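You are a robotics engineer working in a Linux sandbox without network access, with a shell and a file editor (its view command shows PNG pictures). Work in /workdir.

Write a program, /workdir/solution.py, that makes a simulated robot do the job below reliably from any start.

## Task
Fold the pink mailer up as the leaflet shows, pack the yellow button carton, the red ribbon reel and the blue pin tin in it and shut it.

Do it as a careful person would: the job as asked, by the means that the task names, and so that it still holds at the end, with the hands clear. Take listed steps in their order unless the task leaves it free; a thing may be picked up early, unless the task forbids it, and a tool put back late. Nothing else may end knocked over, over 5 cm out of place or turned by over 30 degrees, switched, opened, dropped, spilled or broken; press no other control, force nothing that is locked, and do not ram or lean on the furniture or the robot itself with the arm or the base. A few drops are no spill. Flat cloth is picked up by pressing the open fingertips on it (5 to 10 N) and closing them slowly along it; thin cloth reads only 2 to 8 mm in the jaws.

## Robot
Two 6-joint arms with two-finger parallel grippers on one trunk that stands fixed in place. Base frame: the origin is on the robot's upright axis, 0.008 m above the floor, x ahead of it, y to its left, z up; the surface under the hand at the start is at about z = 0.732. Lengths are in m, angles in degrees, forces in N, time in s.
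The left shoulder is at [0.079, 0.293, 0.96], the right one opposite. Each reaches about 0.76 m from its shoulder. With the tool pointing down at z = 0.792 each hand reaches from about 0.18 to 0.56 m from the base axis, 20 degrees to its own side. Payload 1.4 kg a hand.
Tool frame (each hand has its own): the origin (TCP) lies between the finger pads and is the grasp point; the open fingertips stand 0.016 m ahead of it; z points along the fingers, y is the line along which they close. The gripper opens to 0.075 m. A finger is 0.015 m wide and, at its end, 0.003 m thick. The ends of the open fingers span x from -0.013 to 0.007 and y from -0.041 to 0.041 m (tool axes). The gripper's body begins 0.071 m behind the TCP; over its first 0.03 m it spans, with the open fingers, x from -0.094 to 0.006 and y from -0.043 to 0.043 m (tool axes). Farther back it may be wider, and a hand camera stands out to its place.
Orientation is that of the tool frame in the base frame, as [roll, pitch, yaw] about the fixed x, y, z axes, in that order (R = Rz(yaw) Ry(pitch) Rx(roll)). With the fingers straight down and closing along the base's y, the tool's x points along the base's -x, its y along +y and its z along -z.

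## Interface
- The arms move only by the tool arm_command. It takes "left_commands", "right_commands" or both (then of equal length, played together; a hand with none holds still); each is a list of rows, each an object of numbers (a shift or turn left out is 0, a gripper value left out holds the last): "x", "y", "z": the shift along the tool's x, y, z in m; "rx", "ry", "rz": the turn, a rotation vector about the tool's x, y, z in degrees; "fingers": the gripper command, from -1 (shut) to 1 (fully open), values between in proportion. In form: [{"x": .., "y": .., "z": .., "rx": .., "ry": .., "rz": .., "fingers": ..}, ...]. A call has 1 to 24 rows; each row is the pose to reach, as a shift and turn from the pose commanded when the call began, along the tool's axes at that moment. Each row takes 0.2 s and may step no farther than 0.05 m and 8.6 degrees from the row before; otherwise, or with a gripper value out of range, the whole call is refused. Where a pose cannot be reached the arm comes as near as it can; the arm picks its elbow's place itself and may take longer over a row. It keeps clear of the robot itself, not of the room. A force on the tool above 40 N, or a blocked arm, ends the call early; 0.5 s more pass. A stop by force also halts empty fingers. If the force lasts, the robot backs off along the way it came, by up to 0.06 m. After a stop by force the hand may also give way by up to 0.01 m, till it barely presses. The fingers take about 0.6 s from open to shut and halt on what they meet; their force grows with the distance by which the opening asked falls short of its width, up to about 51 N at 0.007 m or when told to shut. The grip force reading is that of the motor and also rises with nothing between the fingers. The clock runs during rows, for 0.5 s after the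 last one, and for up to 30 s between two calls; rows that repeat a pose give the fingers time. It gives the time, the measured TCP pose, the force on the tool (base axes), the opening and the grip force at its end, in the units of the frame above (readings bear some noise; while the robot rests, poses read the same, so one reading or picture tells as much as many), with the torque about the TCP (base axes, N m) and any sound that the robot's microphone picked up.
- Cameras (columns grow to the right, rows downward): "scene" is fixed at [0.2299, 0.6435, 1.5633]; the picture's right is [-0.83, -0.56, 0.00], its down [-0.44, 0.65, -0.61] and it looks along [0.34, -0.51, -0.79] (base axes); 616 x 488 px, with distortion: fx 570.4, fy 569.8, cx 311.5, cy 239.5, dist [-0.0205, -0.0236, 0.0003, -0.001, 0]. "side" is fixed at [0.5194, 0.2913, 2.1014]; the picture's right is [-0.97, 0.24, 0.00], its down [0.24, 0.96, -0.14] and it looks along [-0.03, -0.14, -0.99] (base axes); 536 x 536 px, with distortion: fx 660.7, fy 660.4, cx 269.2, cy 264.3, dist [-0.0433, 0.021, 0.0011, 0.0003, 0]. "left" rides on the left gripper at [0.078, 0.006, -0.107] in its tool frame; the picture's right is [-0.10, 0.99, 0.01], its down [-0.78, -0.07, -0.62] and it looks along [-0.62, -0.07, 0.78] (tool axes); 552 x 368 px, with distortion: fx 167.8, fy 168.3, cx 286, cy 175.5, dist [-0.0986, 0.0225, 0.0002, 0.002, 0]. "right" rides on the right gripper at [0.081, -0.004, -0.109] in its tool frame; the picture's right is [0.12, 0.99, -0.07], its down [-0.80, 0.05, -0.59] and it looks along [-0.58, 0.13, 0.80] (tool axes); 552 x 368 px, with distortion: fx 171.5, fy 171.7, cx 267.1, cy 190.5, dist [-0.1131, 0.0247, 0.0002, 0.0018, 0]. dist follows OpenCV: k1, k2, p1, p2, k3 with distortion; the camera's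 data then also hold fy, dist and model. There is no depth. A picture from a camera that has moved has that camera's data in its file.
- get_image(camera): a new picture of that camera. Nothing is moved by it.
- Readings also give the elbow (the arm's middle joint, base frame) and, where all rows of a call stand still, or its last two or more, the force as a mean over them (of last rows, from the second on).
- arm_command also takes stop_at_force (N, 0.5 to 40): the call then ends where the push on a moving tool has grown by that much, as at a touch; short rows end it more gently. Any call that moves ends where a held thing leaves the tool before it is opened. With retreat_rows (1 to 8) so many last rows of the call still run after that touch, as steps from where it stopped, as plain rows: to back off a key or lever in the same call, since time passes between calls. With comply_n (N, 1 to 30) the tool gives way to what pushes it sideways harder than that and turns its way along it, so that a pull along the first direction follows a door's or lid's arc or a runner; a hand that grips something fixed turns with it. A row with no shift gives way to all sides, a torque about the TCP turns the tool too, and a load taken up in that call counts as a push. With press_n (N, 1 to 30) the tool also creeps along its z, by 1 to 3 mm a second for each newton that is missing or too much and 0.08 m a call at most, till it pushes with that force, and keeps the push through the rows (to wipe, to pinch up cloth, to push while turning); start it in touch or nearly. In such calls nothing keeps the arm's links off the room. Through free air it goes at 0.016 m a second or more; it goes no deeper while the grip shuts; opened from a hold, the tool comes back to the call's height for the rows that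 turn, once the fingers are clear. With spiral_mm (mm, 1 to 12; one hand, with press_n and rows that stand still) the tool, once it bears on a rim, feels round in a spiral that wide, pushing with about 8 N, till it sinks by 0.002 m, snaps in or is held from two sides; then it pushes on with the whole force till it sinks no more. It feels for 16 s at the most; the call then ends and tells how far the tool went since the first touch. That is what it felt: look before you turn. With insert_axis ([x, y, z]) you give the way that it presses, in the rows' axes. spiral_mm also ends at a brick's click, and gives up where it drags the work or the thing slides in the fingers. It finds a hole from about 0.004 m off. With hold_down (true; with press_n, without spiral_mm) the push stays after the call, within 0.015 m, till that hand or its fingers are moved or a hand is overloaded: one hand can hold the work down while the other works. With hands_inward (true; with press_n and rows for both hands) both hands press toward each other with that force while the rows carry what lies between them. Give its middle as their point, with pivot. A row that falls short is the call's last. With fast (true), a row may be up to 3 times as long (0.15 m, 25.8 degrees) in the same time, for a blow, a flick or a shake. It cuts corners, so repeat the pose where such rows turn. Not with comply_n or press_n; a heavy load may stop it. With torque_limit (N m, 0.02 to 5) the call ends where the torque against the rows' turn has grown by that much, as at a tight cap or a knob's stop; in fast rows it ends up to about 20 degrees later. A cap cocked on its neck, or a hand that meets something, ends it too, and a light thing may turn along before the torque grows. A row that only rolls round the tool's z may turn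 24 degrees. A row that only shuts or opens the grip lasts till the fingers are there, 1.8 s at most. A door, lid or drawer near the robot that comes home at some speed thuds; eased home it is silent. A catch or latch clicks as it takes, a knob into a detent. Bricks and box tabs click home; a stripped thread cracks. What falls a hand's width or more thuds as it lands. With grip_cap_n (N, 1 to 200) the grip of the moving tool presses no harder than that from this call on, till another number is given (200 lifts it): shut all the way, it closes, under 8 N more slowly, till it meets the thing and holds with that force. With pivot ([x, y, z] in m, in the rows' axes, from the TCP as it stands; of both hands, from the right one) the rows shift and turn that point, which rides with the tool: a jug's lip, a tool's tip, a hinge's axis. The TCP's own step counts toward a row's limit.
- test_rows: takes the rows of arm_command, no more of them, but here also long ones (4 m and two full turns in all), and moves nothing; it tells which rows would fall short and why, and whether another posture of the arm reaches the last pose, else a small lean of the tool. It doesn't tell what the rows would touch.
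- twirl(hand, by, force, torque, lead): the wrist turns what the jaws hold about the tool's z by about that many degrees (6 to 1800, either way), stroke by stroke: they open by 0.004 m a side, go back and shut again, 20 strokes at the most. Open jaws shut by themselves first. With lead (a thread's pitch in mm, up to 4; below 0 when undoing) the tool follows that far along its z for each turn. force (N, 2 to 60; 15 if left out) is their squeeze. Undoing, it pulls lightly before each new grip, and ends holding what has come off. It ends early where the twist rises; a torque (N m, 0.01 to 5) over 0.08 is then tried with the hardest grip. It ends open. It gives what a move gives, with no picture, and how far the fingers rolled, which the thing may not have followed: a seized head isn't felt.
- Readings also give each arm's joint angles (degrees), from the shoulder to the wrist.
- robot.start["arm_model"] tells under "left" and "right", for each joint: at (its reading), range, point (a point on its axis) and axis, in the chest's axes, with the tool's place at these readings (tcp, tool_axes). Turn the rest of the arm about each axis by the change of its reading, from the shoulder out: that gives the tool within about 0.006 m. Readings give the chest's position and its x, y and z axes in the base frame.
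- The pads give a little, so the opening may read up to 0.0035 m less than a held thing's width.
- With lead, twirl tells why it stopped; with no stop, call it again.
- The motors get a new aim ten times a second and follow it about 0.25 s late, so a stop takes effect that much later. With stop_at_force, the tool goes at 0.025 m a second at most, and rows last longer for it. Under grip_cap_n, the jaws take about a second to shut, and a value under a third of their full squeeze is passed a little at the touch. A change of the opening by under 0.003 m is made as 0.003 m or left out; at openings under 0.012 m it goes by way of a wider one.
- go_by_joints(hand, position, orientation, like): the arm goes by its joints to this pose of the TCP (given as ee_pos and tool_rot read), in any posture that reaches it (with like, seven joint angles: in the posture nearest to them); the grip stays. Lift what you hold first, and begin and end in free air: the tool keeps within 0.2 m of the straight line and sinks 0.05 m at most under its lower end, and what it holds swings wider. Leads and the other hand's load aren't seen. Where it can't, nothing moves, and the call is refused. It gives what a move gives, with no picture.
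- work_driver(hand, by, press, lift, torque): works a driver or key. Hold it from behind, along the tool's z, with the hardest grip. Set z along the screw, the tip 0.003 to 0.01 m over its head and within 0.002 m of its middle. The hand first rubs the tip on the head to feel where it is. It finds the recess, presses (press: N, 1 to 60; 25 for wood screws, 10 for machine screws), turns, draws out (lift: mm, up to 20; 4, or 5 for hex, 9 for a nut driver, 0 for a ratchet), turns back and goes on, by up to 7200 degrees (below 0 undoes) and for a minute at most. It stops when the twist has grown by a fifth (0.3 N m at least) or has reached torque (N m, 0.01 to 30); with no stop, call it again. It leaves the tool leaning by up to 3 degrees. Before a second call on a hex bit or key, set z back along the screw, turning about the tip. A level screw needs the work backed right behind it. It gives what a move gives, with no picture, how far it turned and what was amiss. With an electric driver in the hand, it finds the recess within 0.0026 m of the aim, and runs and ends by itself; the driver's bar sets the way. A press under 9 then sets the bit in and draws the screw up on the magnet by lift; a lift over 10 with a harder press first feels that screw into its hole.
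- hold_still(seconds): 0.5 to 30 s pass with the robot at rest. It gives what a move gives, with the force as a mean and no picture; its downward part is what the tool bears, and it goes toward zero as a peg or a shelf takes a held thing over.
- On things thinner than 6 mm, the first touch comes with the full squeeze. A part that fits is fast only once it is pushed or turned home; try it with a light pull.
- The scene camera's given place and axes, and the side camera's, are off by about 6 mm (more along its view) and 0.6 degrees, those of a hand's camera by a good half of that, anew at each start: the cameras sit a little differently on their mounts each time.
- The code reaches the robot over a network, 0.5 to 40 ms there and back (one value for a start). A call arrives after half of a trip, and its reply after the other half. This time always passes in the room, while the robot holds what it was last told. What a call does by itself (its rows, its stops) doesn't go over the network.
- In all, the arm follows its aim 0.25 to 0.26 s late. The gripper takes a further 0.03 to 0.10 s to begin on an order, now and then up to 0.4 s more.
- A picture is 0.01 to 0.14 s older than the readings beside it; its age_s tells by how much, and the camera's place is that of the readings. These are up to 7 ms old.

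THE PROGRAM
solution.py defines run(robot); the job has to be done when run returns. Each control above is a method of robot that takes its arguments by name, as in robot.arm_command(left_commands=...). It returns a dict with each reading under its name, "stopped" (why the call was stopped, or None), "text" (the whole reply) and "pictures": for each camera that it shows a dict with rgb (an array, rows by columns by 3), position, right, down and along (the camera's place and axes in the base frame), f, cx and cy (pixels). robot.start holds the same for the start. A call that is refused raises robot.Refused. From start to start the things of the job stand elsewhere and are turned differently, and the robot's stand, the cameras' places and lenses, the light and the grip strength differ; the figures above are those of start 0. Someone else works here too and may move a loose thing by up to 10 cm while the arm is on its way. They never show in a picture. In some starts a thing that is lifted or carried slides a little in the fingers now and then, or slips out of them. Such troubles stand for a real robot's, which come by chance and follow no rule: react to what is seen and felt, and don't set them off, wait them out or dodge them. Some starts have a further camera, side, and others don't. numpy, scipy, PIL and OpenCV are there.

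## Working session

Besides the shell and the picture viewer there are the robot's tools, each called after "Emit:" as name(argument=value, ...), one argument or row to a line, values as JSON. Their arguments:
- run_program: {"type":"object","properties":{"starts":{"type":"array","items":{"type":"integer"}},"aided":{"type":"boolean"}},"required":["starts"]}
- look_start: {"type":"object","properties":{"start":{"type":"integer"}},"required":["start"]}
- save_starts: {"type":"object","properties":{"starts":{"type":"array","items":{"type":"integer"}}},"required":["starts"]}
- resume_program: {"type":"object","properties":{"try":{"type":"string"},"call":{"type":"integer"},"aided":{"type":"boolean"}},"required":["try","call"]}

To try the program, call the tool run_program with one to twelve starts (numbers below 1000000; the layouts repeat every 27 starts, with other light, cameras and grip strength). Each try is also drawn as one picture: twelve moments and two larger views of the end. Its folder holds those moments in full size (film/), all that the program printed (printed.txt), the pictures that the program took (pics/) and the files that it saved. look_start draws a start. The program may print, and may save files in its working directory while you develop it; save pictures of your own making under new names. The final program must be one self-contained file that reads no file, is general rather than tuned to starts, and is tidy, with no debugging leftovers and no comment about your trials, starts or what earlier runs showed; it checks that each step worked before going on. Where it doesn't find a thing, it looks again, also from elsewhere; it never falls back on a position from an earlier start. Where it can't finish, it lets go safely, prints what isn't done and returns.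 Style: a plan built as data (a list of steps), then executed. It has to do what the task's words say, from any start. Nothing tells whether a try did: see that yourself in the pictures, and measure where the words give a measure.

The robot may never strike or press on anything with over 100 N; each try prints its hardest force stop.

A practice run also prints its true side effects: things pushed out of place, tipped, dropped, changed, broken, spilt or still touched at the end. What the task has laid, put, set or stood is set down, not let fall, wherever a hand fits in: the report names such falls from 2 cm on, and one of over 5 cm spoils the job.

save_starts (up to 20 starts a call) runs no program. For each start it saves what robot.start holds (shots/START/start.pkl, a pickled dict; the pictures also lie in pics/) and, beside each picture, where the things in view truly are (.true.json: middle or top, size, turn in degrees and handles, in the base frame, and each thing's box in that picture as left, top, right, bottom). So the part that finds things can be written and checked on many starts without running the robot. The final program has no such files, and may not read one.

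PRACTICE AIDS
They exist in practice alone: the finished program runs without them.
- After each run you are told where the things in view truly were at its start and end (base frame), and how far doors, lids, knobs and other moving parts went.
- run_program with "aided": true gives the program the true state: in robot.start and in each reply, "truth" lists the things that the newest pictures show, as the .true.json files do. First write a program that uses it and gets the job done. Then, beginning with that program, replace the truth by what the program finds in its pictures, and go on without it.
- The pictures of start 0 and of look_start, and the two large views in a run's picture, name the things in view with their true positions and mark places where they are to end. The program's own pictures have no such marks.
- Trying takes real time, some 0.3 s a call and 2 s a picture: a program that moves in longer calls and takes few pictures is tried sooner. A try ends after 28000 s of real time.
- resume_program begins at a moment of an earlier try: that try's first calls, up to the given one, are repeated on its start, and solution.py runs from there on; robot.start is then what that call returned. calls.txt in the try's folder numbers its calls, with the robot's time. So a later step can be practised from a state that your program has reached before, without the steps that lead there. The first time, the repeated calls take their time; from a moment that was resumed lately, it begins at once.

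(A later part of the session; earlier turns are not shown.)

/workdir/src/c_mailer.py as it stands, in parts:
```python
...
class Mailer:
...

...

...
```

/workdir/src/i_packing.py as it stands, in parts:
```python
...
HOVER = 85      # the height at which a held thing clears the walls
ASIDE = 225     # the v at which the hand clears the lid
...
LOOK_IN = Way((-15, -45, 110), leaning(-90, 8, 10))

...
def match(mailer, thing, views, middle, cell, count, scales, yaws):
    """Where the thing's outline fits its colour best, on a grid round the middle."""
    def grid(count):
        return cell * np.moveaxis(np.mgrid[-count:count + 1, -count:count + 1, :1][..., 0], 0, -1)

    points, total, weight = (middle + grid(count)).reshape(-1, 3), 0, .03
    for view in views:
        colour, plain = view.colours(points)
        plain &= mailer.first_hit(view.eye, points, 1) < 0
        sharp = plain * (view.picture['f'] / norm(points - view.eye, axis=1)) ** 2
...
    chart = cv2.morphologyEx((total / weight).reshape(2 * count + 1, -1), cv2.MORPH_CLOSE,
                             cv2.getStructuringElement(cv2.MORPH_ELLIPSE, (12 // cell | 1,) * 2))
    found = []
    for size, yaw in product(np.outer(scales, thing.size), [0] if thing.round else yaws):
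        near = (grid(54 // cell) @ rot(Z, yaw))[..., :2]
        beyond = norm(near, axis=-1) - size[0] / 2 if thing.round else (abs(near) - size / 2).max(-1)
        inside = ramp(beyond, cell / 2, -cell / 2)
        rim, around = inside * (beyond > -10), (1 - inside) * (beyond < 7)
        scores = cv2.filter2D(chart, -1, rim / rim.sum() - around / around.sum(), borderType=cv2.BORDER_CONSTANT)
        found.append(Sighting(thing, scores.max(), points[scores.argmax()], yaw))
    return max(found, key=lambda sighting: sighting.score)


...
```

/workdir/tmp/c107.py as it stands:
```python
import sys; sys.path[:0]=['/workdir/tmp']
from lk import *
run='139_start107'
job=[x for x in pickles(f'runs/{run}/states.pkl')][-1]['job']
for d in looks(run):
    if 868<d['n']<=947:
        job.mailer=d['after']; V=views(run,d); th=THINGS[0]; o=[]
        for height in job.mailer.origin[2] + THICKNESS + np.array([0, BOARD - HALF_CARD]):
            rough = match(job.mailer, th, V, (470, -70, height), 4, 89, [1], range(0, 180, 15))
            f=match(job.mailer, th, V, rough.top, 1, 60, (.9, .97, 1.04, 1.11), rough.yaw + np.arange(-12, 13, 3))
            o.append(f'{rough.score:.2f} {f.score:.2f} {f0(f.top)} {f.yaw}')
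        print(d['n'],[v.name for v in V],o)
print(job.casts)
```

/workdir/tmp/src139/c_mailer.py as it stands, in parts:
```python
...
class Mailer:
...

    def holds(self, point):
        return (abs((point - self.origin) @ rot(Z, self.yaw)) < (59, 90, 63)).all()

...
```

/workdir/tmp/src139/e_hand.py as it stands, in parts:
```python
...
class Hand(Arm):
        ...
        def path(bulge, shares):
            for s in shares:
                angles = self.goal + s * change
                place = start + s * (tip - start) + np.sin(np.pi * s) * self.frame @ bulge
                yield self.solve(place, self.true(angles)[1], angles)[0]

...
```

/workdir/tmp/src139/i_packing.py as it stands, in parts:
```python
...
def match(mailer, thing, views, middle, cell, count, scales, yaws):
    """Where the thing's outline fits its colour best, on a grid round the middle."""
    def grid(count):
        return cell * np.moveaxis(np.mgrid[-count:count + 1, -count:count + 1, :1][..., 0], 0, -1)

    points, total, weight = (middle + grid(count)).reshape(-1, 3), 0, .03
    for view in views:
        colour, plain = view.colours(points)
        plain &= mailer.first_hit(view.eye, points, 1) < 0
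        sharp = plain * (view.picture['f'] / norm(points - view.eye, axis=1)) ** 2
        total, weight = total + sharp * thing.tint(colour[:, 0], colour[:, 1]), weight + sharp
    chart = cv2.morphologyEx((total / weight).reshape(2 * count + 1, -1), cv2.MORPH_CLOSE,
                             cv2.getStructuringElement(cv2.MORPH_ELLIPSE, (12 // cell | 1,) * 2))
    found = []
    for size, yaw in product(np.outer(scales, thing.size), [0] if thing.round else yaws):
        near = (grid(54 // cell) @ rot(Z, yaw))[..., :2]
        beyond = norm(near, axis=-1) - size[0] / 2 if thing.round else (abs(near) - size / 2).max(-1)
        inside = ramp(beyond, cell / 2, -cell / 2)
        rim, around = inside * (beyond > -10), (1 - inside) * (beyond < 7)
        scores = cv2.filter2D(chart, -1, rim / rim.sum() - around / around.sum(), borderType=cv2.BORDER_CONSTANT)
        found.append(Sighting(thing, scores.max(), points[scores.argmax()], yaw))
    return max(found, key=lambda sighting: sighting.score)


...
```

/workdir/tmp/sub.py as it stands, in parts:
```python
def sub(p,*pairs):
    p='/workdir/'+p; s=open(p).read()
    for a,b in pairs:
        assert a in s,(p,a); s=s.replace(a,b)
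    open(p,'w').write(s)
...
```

```bash
cd /workdir; python3 - <<'EOF'
import sys; sys.path[:0]=['tmp']
from sub import *
if 'all(-1)' not in open('src/c_mailer.py').read().split('def holds')[1][:200]:
    sub('src/c_mailer.py',("""    def holds(self, point):
        return (abs((point - self.origin) @ rot(Z, self.yaw)) < (59, 90, 63)).all()""","""    def holds(self, points):
        return (abs((points - self.origin) @ rot(Z, self.yaw)) < (59, 90, 63)).all(-1)"""))
    sub('src/i_packing.py',("""ASIDE = 225     # the v at which the hand clears the lid
""","""ASIDE = 225     # the v at which the hand clears the lid
BLUSH = .08     # how much redder a thing looks between the pink walls
"""),("""        total, weight = total + sharp * thing.tint(colour[:, 0], colour[:, 1]), weight + sharp
""","""        tint = thing.tint(colour[:, 0] - BLUSH * mailer.holds(points), colour[:, 1])
        total, weight = total + sharp * tint, weight + sharp
"""))
EOF
python3 tmp/c107.py; python3 build.py; wc solution.py; awk 'length>115{print FILENAME":"NR": "length}' solution.py; sed -n 1,520p solution.py
```

```text
877 ['scene', 'right', 'left', 'side'] ['0.56 0.64 431,-250,756 153', '0.60 0.62 426,-249,764 156']
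883 ['scene', 'right', 'left', 'side'] ['0.54 0.62 431,-250,756 153', '0.59 0.61 426,-249,764 156']
891 ['scene', 'right', 'left', 'side'] ['0.55 0.64 432,-252,756 156', '0.60 0.63 424,-250,764 156']
911 ['scene', 'right', 'left', 'side'] ['0.14 0.14 552,-312,756 138', '0.17 0.17 543,-301,764 135']
929 ['scene', 'right', 'left', 'side'] ['0.42 0.54 394,-36,756 0', '0.25 0.36 391,-36,764 -3']
935 ['scene', 'right', 'left', 'side'] ['0.52 0.65 395,-37,756 0', '0.43 0.51 392,-35,764 -3']
941 ['scene', 'right', 'left', 'side'] ['0.40 0.53 394,-37,756 -3', '0.24 0.34 390,-35,764 -3']
947 ['scene', 'right', 'left', 'side'] ['0.53 0.67 394,-37,756 0', '0.43 0.51 392,-35,764 -3']
{'scene': array([ 0., -0.,  0.]), 'right': array([-0.1, -0.1,  0. ]), 'left': array([-0., -0.,  0.]), 'side': array([ 0. , -0.1,  0. ])}
 1891 11393 89565 solution.py
solution.py:1183: 118
solution.py:1480: 118
solution.py:1527: 117
solution.py:1767: 116
solution.py:1812: 116
"""Folds the pink mailer, packs the carton, the reel and the tin in it and shuts it.

Lengths are in millimetres and angles in degrees. Hand poses are written in the mailer's own
frame: u toward the lid, v to the left, w up, from the middle of its base. They are given for
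the left hand and mirrored for the right one.
"""
from contextlib import suppress
from dataclasses import dataclass, field, replace
from itertools import product

import cv2
import numpy as np
from numpy import interp
from numpy.linalg import norm
from scipy.spatial.transform import Rotation

X, Y, Z = np.eye(3)
HANDS = ('left', 'right')
OTHER = {'left': 'right', 'right': 'left'}


class Trouble(Exception):
    """A step did not go as it should."""


class OutOfReach(Trouble):
    """A move cannot be made, and was not begun."""


# ---------------------------------------------------------------- geometry

def unit(v):
    return v / (norm(v, axis=-1, keepdims=True) + 1e-12)


def dot(a, b):
    return (a * b).sum(-1)


def cross(a, b):
    return a[..., [1, 2, 0]] * b[..., [2, 0, 1]] - a[..., [2, 0, 1]] * b[..., [1, 2, 0]]


def rotation(vector):
    return cv2.Rodrigues(np.radians(np.asarray(vector, float)))[0]


def rot(axis, angle):
    return rotation(axis * angle)


def turn(matrix):
    """The rotation vector of a matrix."""
    sine = (matrix - matrix.T)[[2, 0, 1], [1, 2, 0]] / 2
    return unit(sine) * np.degrees(np.arctan2(norm(sine), (np.trace(matrix) - 1) / 2))


def jacobian(function, x, step=1e-3):
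    y = function(x)
    return y, np.stack([(function(x + step * e) - y) / step for e in np.eye(len(x))], -1)


def pose_of(picture):
    """A camera's axes and place as its own data give them."""
    left, _, right = np.linalg.svd(np.stack([picture[k] for k in ('right', 'down', 'along')], 1))
    return left @ right, 1000 * np.array(picture['position'])


# ---------------------------------------------------------------- one arm

JOINTS = [0, 1, 3, 4, 5, 6]                            # the readings of the six joints that move
TIP = 16                                               # from the TCP to the fingertips
STIFFNESS = np.radians([80, 80, 80, 10, 10, 10])       # N m for each degree that a joint lags
FRICTION = np.array([.48, .48, .5, 1.05, 1.05, .78])   # lag of a joint that bears nothing
BINDING = np.array([0, .135, .13, .22, .1, 0])         # more lag, for each N m that it bears
DROOP = np.array([0, .033, .027, .06, .2, 0])          # sag, for each N m that it bears
MASSES = np.array([1.3, .9, .46, .36, .6])
MIDDLE = np.array([380, 100, 820])

# How an arm differs from its readings: name -> (the likeliest values, their spread).
ERRORS = {
    'zeros': ([0] * 6, [1, 1, 1, 3, 3, 3]),
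    'play': ([-.2, -.06, -.05, -.08, -.16, -.05], [.05] * 6),
    'shift': ([0] * 3, [20] * 3),
    'tilt': ([0, -.7, 0], [.5, .5, 1.5]),
    'links': ([0] * 7, [6, 2, 2, 2, 2, 2, 2]),
    'warp': ([0] * 9, [.01] * 9),
    'camera turn': ([0] * 3, [.4] * 3),
    'camera shift': ([0] * 3, [3, 3, 4])}


def tool_pose(reply, side):
    roll, pitch, yaw = reply[f'{side}_tool_rot']
    return 1000 * np.array(reply[f'{side}_ee_pos']), rot(Z, yaw) @ rot(Y, pitch) @ rot(X, roll)


class Arm:
    """Where the fingertips and the hand's camera are for given joint angles, and the reverse."""

    def __init__(self, start, side):
        model = {key: np.array(value) for key, value in start['arm_model'][side].items()}
        chest, centre = np.array(start['chest axes']), np.array(start['chest position'])
        self.home, self.limits = model['at'][JOINTS], model['range'][JOINTS].T
        self.pivots = 1000 * (model['point'][JOINTS] @ chest + centre)
        self.spindles = unit(model['axis'][JOINTS] @ chest)
        self.skews = cross(np.eye(3), self.spindles[:, None])
        place, self.home_axes = tool_pose(start, side)
        self.home_tip = 1000 * (model['tcp'] @ chest + centre) + TIP * self.home_axes[:, 2]
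        axes, eye = pose_of(start['pictures'][side])
        self.mount = self.home_axes.T @ axes, (eye - place) @ self.home_axes - TIP * Z
        self.errors = {name: np.array(likely, float) for name, (likely, _) in ERRORS.items()}

    def chain(self, angles):
        """Fingertips, tool axes, and the joints' pivots and spindles, as the robot reckons them."""
        swing = np.radians(angles - self.home)[:, None, None]
        turns = np.eye(3) + np.sin(swing) * self.skews + (1 - np.cos(swing)) * self.skews @ self.skews
        axes, shift, pivots, spindles = np.eye(3), 0, np.empty((6, 3)), np.empty((6, 3))
        for i in range(6):
            pivots[i], spindles[i] = axes @ self.pivots[i] + shift, axes @ self.spindles[i]
            axes = axes @ turns[i]
            shift = pivots[i] - axes @ self.pivots[i]
        return axes @ self.home_tip + shift, axes @ self.home_axes, pivots, spindles

    def true(self, angles):
        """The same, with the fingertips and the tool axes where they truly are."""
        errors = self.errors
        tip, axes, pivots, spindles = self.chain(angles + errors['zeros'])
        links = np.vstack([unit(np.diff(pivots, axis=0)), spindles[[1, 4]]])
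        tip, tilt = tip - MIDDLE, rotation(errors['tilt'])
        tip = tip + errors['links'] @ links + tip @ errors['warp'].reshape(3, 3)
        return tilt @ tip + MIDDLE + errors['shift'], tilt @ axes, pivots + errors['shift'], spindles

    def camera(self, angles):
        tip, axes, _, _ = self.true(angles)
        return (axes @ rotation(self.errors['camera turn']) @ self.mount[0],
                tip + axes @ (self.mount[1] + self.errors['camera shift']))

    def calibrate(self, sights):
        """Fits the errors to sights of (readings, way of running, camera axes and place, weights)."""
        likely, spread = (np.concatenate(part) for part in zip(*ERRORS.values()))
        ends = np.cumsum([len(values) for values in self.errors.values()])

        def misses(x):
            self.errors = dict(zip(ERRORS, np.split(likely + spread * x, ends)))
            result = [x]
            for readings, running, axes, eye, weights in sights:
                own_axes, own_eye = self.camera(readings + self.errors['play'] * running)
                result.append(weights @ np.r_[turn(own_axes @ axes.T), own_eye - eye])
            return np.concatenate(result)

        x = (np.concatenate(list(self.errors.values())) - likely) / spread
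        trust = 1
        for _ in range(3):
            miss, slope = jacobian(misses, x)
            x = x - np.linalg.solve(slope.T * trust @ slope, slope.T * trust @ miss)
            left = (misses(x)[len(x):].reshape(-1, 6) ** 2).mean(1)
            trust = np.r_[np.ones(len(x)), np.repeat(1 / (1 + left / 6), 6)]
        return np.sqrt(np.median(left))

    def solve(self, tip, axes, angles):
        """Joint angles for a pose, and the miss. At a joint's limit the hand's lean gives way."""
        low, high = self.limits[0] + (6, 6, 33, 6, 6, 6), self.limits[1] - 6
        angles = np.clip(angles, low, high)
        for _ in range(50):
            own_tip, own_axes, pivots, spindles = self.true(angles)
            miss = np.r_[tip - own_tip, 20 * np.radians(turn(axes @ own_axes.T))]
            slope = np.hstack([cross(spindles, own_tip - pivots), 20 * spindles])
            for _ in range(3):
                damping = (1 + .1 * miss @ miss) * np.eye(6)
                step = np.degrees(np.linalg.solve(slope @ slope.T + damping, slope @ miss))
                stuck = (angles <= low) & (step < 0) | (angles >= high) & (step > 0)
                if not stuck.any():
                    break
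                slope[stuck] = 0
            angles = np.clip(angles + step * 25 / max(abs(step).max(), 25), low, high)
            if abs(step).max() < .05:
                break
        return angles, norm(miss)

    def lead(self, angles, running):
        """How far the joints must be sent past their aim to make up for friction and weight."""
        _, axes, pivots, spindles = self.chain(angles)
        centres = np.vstack([(pivots[1:5] + pivots[2:]) / 2, pivots[5] + 40 * axes[:, 2]])
        levers = dot(cross(Z, centres - pivots[:, None]), spindles[:, None])
        borne = np.triu(levers, -1) @ MASSES * 9.81e-3
        return running * (FRICTION + BINDING * abs(borne) - self.errors['play']) - DROOP * borne

    def rods(self, angles, gap):
        """The arm's shape, a rod to a row: start, end, radius. The first two are the camera."""
        tip, axes, pivots, spindles = self.true(angles)
        hand = [((0, 0, -138), (85, 0, -138), 6), ((88, 0, -135), (88, 0, -133), 22),
                ((-44, 0, -117), (-44, 0, -200), 31), ((-88, -37, -93), (-88, 37, -93), 6)]
        hand += [((x, -28, -104), (x, 28, -104), 20) for x in (-12, -44, -76)]
        hand += [((0, sign * (gap / 2 + 2), -3), (x, sign * (gap / 2 + y), -87), 3)
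                 for sign in (-1, 1) for x, y in ((3, 3), (0, 15), (-20, 12), (-40, 9), (-60, 6))]
        wrist, elbow = pivots[4], pivots[2]
        arm = [(wrist - 40 * spindles[4], wrist + 30 * spindles[4], 35),
               (pivots[3], wrist + 20 * spindles[4], 33), (elbow, pivots[3], 35), (pivots[1], elbow, 48)]
        return np.array([(*tip + axes @ a, *tip + axes @ b, radius) for a, b, radius in hand]
                        + [(*a, *b, radius) for a, b, radius in arm])


def clearance(rods, balls):
    """The least distance between rods and balls (rows of centre and radius)."""
    offsets, span = balls[:, None, :3] - rods[:, :3], rods[:, 3:6] - rods[:, :3]
    offsets -= np.clip(dot(offsets, span) / dot(span, span), 0, 1)[..., None] * span
    return (norm(offsets, axis=-1) - rods[:, 6] - balls[:, 3:]).min()


# ---------------------------------------------------------------- the mailer

HALF_CARD = 1.5
ROLLED = 90, 93, 87     # the three creases of a finished side wall


def side_folds(side):
    return [f'{side} {part}' for part in ('outer', 'top', 'inner')]


def die_cut():
    """name -> (parent, point on the crease, crease axis, outline), all on the flat blank."""
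    def both(half):
        return half + [(u, -v) for u, v in reversed(half)]

    panels = {
        'base': (None, 0 * X, Z, both([(-59, 93.3), (59, 93.3)])),
        'front': ('base', -59 * X, Y,
                  both([(-59, 90), (-121.3, 90), (-121.3, 10.5), (-113.8, 7.5), (-110.6, 1)])),
        'back': ('base', 59 * X, -Y, both([(59, 90), (122.2, 90)])),
        'lid': ('back', 122.2 * X, -Y, both([(122.2, 82), (236.8, 82)])),
        'tuck': ('lid', 236.8 * X, -Y,
                 both([(236.8, 77), (273, 76.6), (282.5, 73.3), (289.8, 66.5), (293.2, 57)]))}
    for side, sign in zip(HANDS, (1, -1)):
        for name, parent, outline in (
                ('front ear', 'front', [(-62.5, 90), (-62.5, 139.5), (-66, 143), (-103.6, 143),
                                        (-117.7, 118), (-119.3, 90)]),
                ('back ear', 'back', [(62.5, 90), (62.5, 139.5), (66, 143), (104.5, 143),
                                      (118.5, 118), (120.3, 90)]),
                ('outer', 'base', [(-60.5, 93.3), (-60.5, 156.4), (60.5, 156.4), (60.5, 93.3)]),
                ('top', f'{side} outer', [(-56, 156.4), (-56, 163), (56, 163), (56, 156.4)]),
                ('inner', f'{side} top', [(-56, 163), (-53.4, 222.7), (53.4, 222.7), (56, 163)]),
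                ('wing', 'lid', [(125, 82), (127, 92), (133.5, 103.3), (147, 118), (172.6, 134.6),
                                 (211.6, 134.6), (229.8, 82)])):
            panels[f'{side} {name}'] = (parent, sign * outline[0][1] * Y, sign * X,
                                        [(u, sign * v) for u, v in outline])
    return panels


class Blank:
    """The panels' shapes: which panel lies where, points along their edges and inside them."""

    def __init__(self):
        panels = die_cut()
        self.names = list(panels)
        self.creases = [(self.names.index(parent), point, axis)
                        for parent, point, axis, _ in panels.values() if parent]
        self.carries = np.eye(len(panels), dtype=bool)
        for i, (parent, _, _) in enumerate(self.creases, 1):
            self.carries[:, i] |= self.carries[:, parent]
        self.chart = np.full((1280, 1280), 255, np.uint8)
        edges = []
        for i, (_, _, _, outline) in enumerate(panels.values()):
            cv2.fillPoly(self.chart, [np.int32(np.round(2 * np.array(outline))) + 640], i)
            corners = np.c_[outline, np.zeros(len(outline))]
            sides = np.roll(corners, -1, 0) - corners
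            up = unit(cross(corners, sides).sum(0))
            for corner, side in zip(corners, sides):
                count = int(norm(side) / 4)
                edges += [(i, corner + (k + .5) / count * side, cross(unit(side), up))
                          for k in range(count)]
        panel, point, normal = map(np.array, zip(*edges))
        plain = (abs(point[:, 1]) < 222) | (abs(abs(point[:, 0]) - 31) > 15)
        self.panel, self.point, self.normal = panel[plain], point[plain], normal[plain]
        self.cut = self.panel_at(self.point + 1.5 * self.normal) == 255
        grid = np.array(list(product(range(-110, 290, 20), range(-210, 220, 20), [0.])))
        self.inside = grid[self.panel_at(grid) < 255]

    def panel_at(self, points):
        cells = np.clip(2 * points[..., :2] + 640.5, 0, 1279).astype(int)
        return self.chart[cells[..., 1], cells[..., 0]]


BLANK = Blank()


@dataclass
class Mailer:
    """Where the mailer is, and how far each crease is folded."""
    origin: np.ndarray
    yaw: float
    folds: dict = field(default_factory=lambda: dict.fromkeys(BLANK.names[1:], 0.))

    def folded(self, folds):
        return replace(self, folds={**self.folds, **folds})

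    def frames(self):
        """For each panel, the turn and the shift that take it from the flat blank to the room."""
        turns, shifts = [rot(Z, self.yaw)], [self.origin]
        for (parent, point, axis), angle in zip(BLANK.creases, self.folds.values()):
            turns.append(turns[parent] @ rot(axis, angle))
            shifts.append(shifts[parent] + (turns[parent] - turns[-1]) @ point)
        return np.array(turns), np.array(shifts)

    def place(self, panels, points):
        turns, shifts = self.frames()
        return dot(turns[panels], points[:, None]) + shifts[panels]

    def apart(self, other):
        """About how far the rim of this mailer is from that of another."""
        return norm(self.origin - other.origin) + 2.2 * abs(self.yaw - other.yaw)

    def holds(self, points):
        return (abs((points - self.origin) @ rot(Z, self.yaw)) < (59, 90, 63)).all(-1)

    def balls(self):
        points = np.vstack([BLANK.inside, (BLANK.point - 2 * BLANK.normal)[BLANK.cut][::3]])
        panels = np.r_[BLANK.panel_at(BLANK.inside), BLANK.panel[BLANK.cut][::3]]
        return np.c_[self.place(panels, points), np.full(len(points), 2)]

    def first_hit(self, eye, points, limit=np.inf):
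        """The panel seen from the eye toward each point (limit 1: before it); -1 where there is none."""
        turns, shifts = self.frames()
        start = (eye - shifts)[:, None] @ turns
        rays = (points - eye) @ turns
        reach = (HALF_CARD * np.sign(start[..., 2]) - start[..., 2]) / (rays[..., 2] + 1e-9)
        hit = BLANK.panel_at(start + reach[..., None] * rays) == np.arange(len(turns))[:, None]
        hit &= (reach > 0) & (reach < limit)
        return np.where(hit.any(0), np.where(hit, reach, np.inf).argmin(0), -1)


# ---------------------------------------------------------------- seeing the mailer

def ramp(value, low, high):
    return np.clip((value - low) / (high - low), 0, 1)


def pinkness(colour, least_blue=(-.22, -.12)):
    red, blue = colour[..., 0], colour[..., 1]
    return ramp(red, .07, .15) * ramp(red, .85, .7) * ramp(blue, *least_blue)


def greyness(colour):
    return ramp(abs(colour[..., :2]).max(-1), .16, .1)


class View:
    """One picture, with the camera's pose and the rods of the arms that may be in its way.

    Colours are kept as log red/green, log blue/green and a little of the log brightness.
    slack is how far the pose may be off (degrees, millimetres).
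    """

    def __init__(self, picture, pose, slack, rods, cast=0):
        self.picture, self.pose, self.slack, self.rods, self.cast = picture, pose, slack, rods, cast
        self.axes, self.eye = pose
        red, green, blue = cv2.split(np.log(
            cv2.GaussianBlur(np.float32(picture['rgb']), (0, 0), .6) + 8))
        self.colour = np.float32(np.dstack([red - green, blue - green, .35 * red]) - cast)

    def project(self, points):
        lens = self.picture
        k1, k2, p1, p2, k3 = lens.get('dist', [0] * 5)
        x, y, depth = np.moveaxis((points - self.eye) @ self.axes, -1, 0)
        x, y = x / np.maximum(depth, 1), y / np.maximum(depth, 1)
        r = np.minimum(x * x + y * y, 9)
        gain = 1 + r * (k1 + r * (k2 + r * k3))
        column = lens['f'] * (x * gain + 2 * p1 * x * y + p2 * (r + 2 * x * x))
        row = lens.get('fy', lens['f']) * (y * gain + p1 * (r + 2 * y * y) + 2 * p2 * x * y)
        sound = (depth > 10) & (r < 9) & (1 + r * (3 * k1 + 5 * k2 * r) > .2)
        return np.where(sound[..., None], np.stack([column, row], -1) + (lens['cx'], lens['cy']), -999)

    def shows(self, pixels):
        return ((pixels > 4) & (pixels < np.array(self.colour.shape[1::-1]) - 5)).all(-1)

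    def sample(self, pixels):
        if not pixels.size:
            return np.zeros(pixels.shape[:-1] + (3,))
        return cv2.remap(self.colour, np.float32(pixels), None, cv2.INTER_LINEAR,
                         borderMode=cv2.BORDER_REPLICATE)

    def colours(self, points):
        """The colour toward each point, and whether the point is in plain sight."""
        pixels = self.project(points)
        return self.sample(pixels[None])[0], self.shows(pixels) & ~self.hidden(points)

    def hidden(self, points):
        """Which points lie behind an arm, or close beside it."""
        start, end, radius = self.rods[:, :3], self.rods[:, 3:6], self.rods[:, 6] + 6
        rays = (points - self.eye)[:, None]
        along = unit(rays)
        offset, span = start - self.eye, end - start
        flat = span - dot(span, along)[..., None] * along
        nearest = offset + np.clip(-dot(offset, flat) / (dot(flat, flat) + 1e-9), 0, 1)[..., None] * span
        depth = np.clip(dot(nearest, along), 0, norm(rays, axis=-1))
        return (norm(nearest - depth[..., None] * along, axis=-1) < radius).any(1)


class Edges:
    """The points on the mailer's edges that a view should show."""

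    def __init__(self, view, mailer, among=slice(None)):
        panel, flat, cut = BLANK.panel[among], BLANK.point[among], BLANK.cut[among]
        turns, shifts = (part[panel] for part in mailer.frames())
        point, out = dot(turns, flat[:, None]) + shifts, dot(turns, BLANK.normal[among, None])
        face, ray = turns[..., 2], unit(point - view.eye)
        lift = -HALF_CARD * np.sign(dot(face, ray)) * np.where(cut & (dot(out, ray) < 0), .4, 1)
        flat, point = flat + lift[:, None] * Z, point + lift[:, None] * face
        across = unit(cross(ray, cross(face, out)))
        across *= np.sign(dot(across, out))[:, None]
        pixel = view.project(point)
        tangent = view.project(point + cross(face, out)) - pixel
        normal = unit(tangent[:, ::-1] * (1, -1))
        scale = dot(view.project(point + across) - pixel, normal)
        normal, scale = normal * np.sign(scale)[:, None], abs(scale) + 1e-6
        beside = mailer.first_hit(view.eye, point + 1.5 * across)
        behind = mailer.first_hit(view.eye, point + across * (2 + 3 / scale)[:, None])
        keep = view.shows(pixel) & (mailer.first_hit(view.eye, point - 2 * out) == panel)
        crease = abs(dot(mailer.frames()[0][behind, :, 2], face)) < .85
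        keep &= (abs(dot(face, ray)) > .12) & np.where(behind < 0, (beside < 0) | (beside == panel), cut | crease)
        keep[keep] = ~view.hidden(point[keep])
        self.view, self.panel, self.flat, self.pixel = view, panel[keep], flat[keep], pixel[keep]
        self.normal, self.scale, self.outline = normal[keep], scale[keep], behind[keep] < 0
        self.weight = np.minimum(norm(tangent[keep], axis=1), 1)

    def search(self, reach):
        """Where the picture has each edge, within so many pixels, and how clearly (0 to 1)."""
        steps = np.arange(-2 * reach - 6, 2 * reach + 7) / 2
        colour = self.view.sample(self.pixel[:, None] + steps[:, None] * self.normal[:, None])
        pink, steps = pinkness(colour), steps[5:-5]
        change = norm(colour[:, 6:-4] - colour[:, 4:-6], axis=-1)
        score = change * pink[:, 1:-9] * (1 - self.outline[:, None] * pink[:, 10:])
        best = 1 + (score * (1 - .5 * (steps / (reach + 1)) ** 2))[:, 1:-1].argmax(1)
        rows = np.arange(len(best))
        before, at, after = (change[rows, best + k] for k in (-1, 0, 1))
        fine = np.clip((after - before) / np.maximum(2 * at - before - after, 1e-6), -2, 2) / 4
        return steps[best] + fine, ramp(score[rows, best], .015, .06)


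def fit(mailer, views, slack, reaches):
    """Lays the model's edges on those in the views, and moves the cameras within their slack.

    slack: how far x, y, yaw and each fold may be off. Gives the mailer, the share of its outline
    that is borne out, and how firmly the pictures fix the last camera's pose.
    """
    slack = np.r_[slack, np.repeat([view.slack for view in views], 3)]
    moved = np.zeros(len(slack))
    for view in views:
        view.axes, view.eye = view.pose
    for reach in reaches:
        found = []
        for view in views:
            edges = Edges(view, mailer)
            pixels = int(np.ceil(max(2, reach * np.median(np.r_[edges.scale, .5]))))
            offset, clear = edges.search(pixels)
            weight = clear * edges.weight * np.where(edges.outline, 1, .4 * (reach <= 4))
            found.append((edges, edges.pixel + offset[:, None] * edges.normal, clear, weight, pixels))
        for _ in range(2):
            firm, pull, borne, whole = np.zeros((len(slack),) * 2), np.zeros(len(slack)), 0, 20
            for i, (edges, seen, clear, weight, pixels) in enumerate(found):
                miss, slope = edge_slopes(mailer, edges, seen)
                rows = np.zeros((len(miss), len(slack)))
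                own = slope.shape[1] - 6
                rows[:, np.r_[:own, own + 6 * i:own + 6 * i + 6]] = slope
                weight = .5 * weight / (1 + (miss / (.4 + pixels / 5)) ** 2)
                firm, pull = firm + rows.T * weight @ rows, pull + rows.T @ (weight * miss)
                borne += (edges.weight * edges.outline) @ ((abs(miss) < 2) & (clear > .3))
                whole += edges.weight @ edges.outline
            step = np.linalg.solve(firm * np.outer(slack, slack) + np.eye(len(slack)), pull * slack - moved)
            moved, step = moved + step, step * slack
            folds = {name: angle + more for (name, angle), more in zip(mailer.folds.items(), step[3:])}
            mailer = Mailer(mailer.origin + (*step[:2], 0), mailer.yaw + step[2], folds)
            for view, change in zip(views, step[own:].reshape(-1, 6)):
                view.axes, view.eye = rotation(change[:3]) @ view.axes, view.eye + change[3:]
    return mailer, borne / whole, firm[-6:, -6:]


def edge_slopes(mailer, edges, seen):
    """How far each edge is from where it is seen, and how it moves with the mailer and the camera."""
    view, (turns, shifts) = edges.view, mailer.frames()
    point = mailer.place(edges.panel, edges.flat)
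    pixel = view.project(point)
    slope = np.stack([dot(view.project(point + .1 * e) - pixel, edges.normal) * 10 for e in (X, Y, Z)], 1)
    slope *= view.shows(pixel)[:, None]

    def about(pivot):
        return np.radians(cross(point - pivot, slope))

    folds = [about(turns[i] @ pivot + shifts[i]) @ turns[i] @ axis * BLANK.carries[i, edges.panel]
             for i, (_, pivot, axis) in enumerate(BLANK.creases, 1)]
    return dot(seen - pixel, edges.normal), np.column_stack(
        [slope[:, :2], about(mailer.origin)[:, 2], *folds, -about(view.eye), -slope])


def angles_to_try(fold):
    """A fold that is in doubt with those that go with it, and the sets of angles that they may have."""
    side, _, kind = fold.rpartition(' ')
    if kind == 'outer':
        return side_folds(side), [*product((0, 25, 50), (0, 45), (0, 65)), ROLLED]
    angles = {'ear': range(0, 100, 7), 'wing': (0, 15, 30, 45, 60, 90), 'lid': range(-16, 93, 4),
              'tuck': range(0, 91, 10)}.get(kind, range(0, 100, 3))
    return [fold], product(angles)


def scan_fold(mailer, views, fold):
    """The mailer with that fold at another angle, if the views clearly bear that out better."""
    names, choices = angles_to_try(fold)
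    trials = [mailer] + [mailer.folded(dict(zip(names, angles))) for angles in choices]
    moving = BLANK.carries[BLANK.names.index(fold)][BLANK.panel]
    swept = np.vstack([trial.place(BLANK.panel[moving][::4], BLANK.point[moving][::4]) for trial in trials])
    scores = sum(support(view, trials, swept) for view in views)
    return trials[scores.argmax()] if scores.max() > scores[0] + 40 else mailer


def support(view, trials, swept):
    """How well each trial's pink area and inner edges agree with the view, around some points."""
    rays = swept - view.eye
    ahead = unit(rays.mean(0))
    plane = np.linalg.svd(ahead[None])[2][1:]
    flat = rays @ plane.T / np.maximum(rays @ ahead, 30)[:, None]
    cell = max(1.2 / view.picture['f'], np.sqrt(np.ptp(flat, axis=0).prod() / 5000))
```

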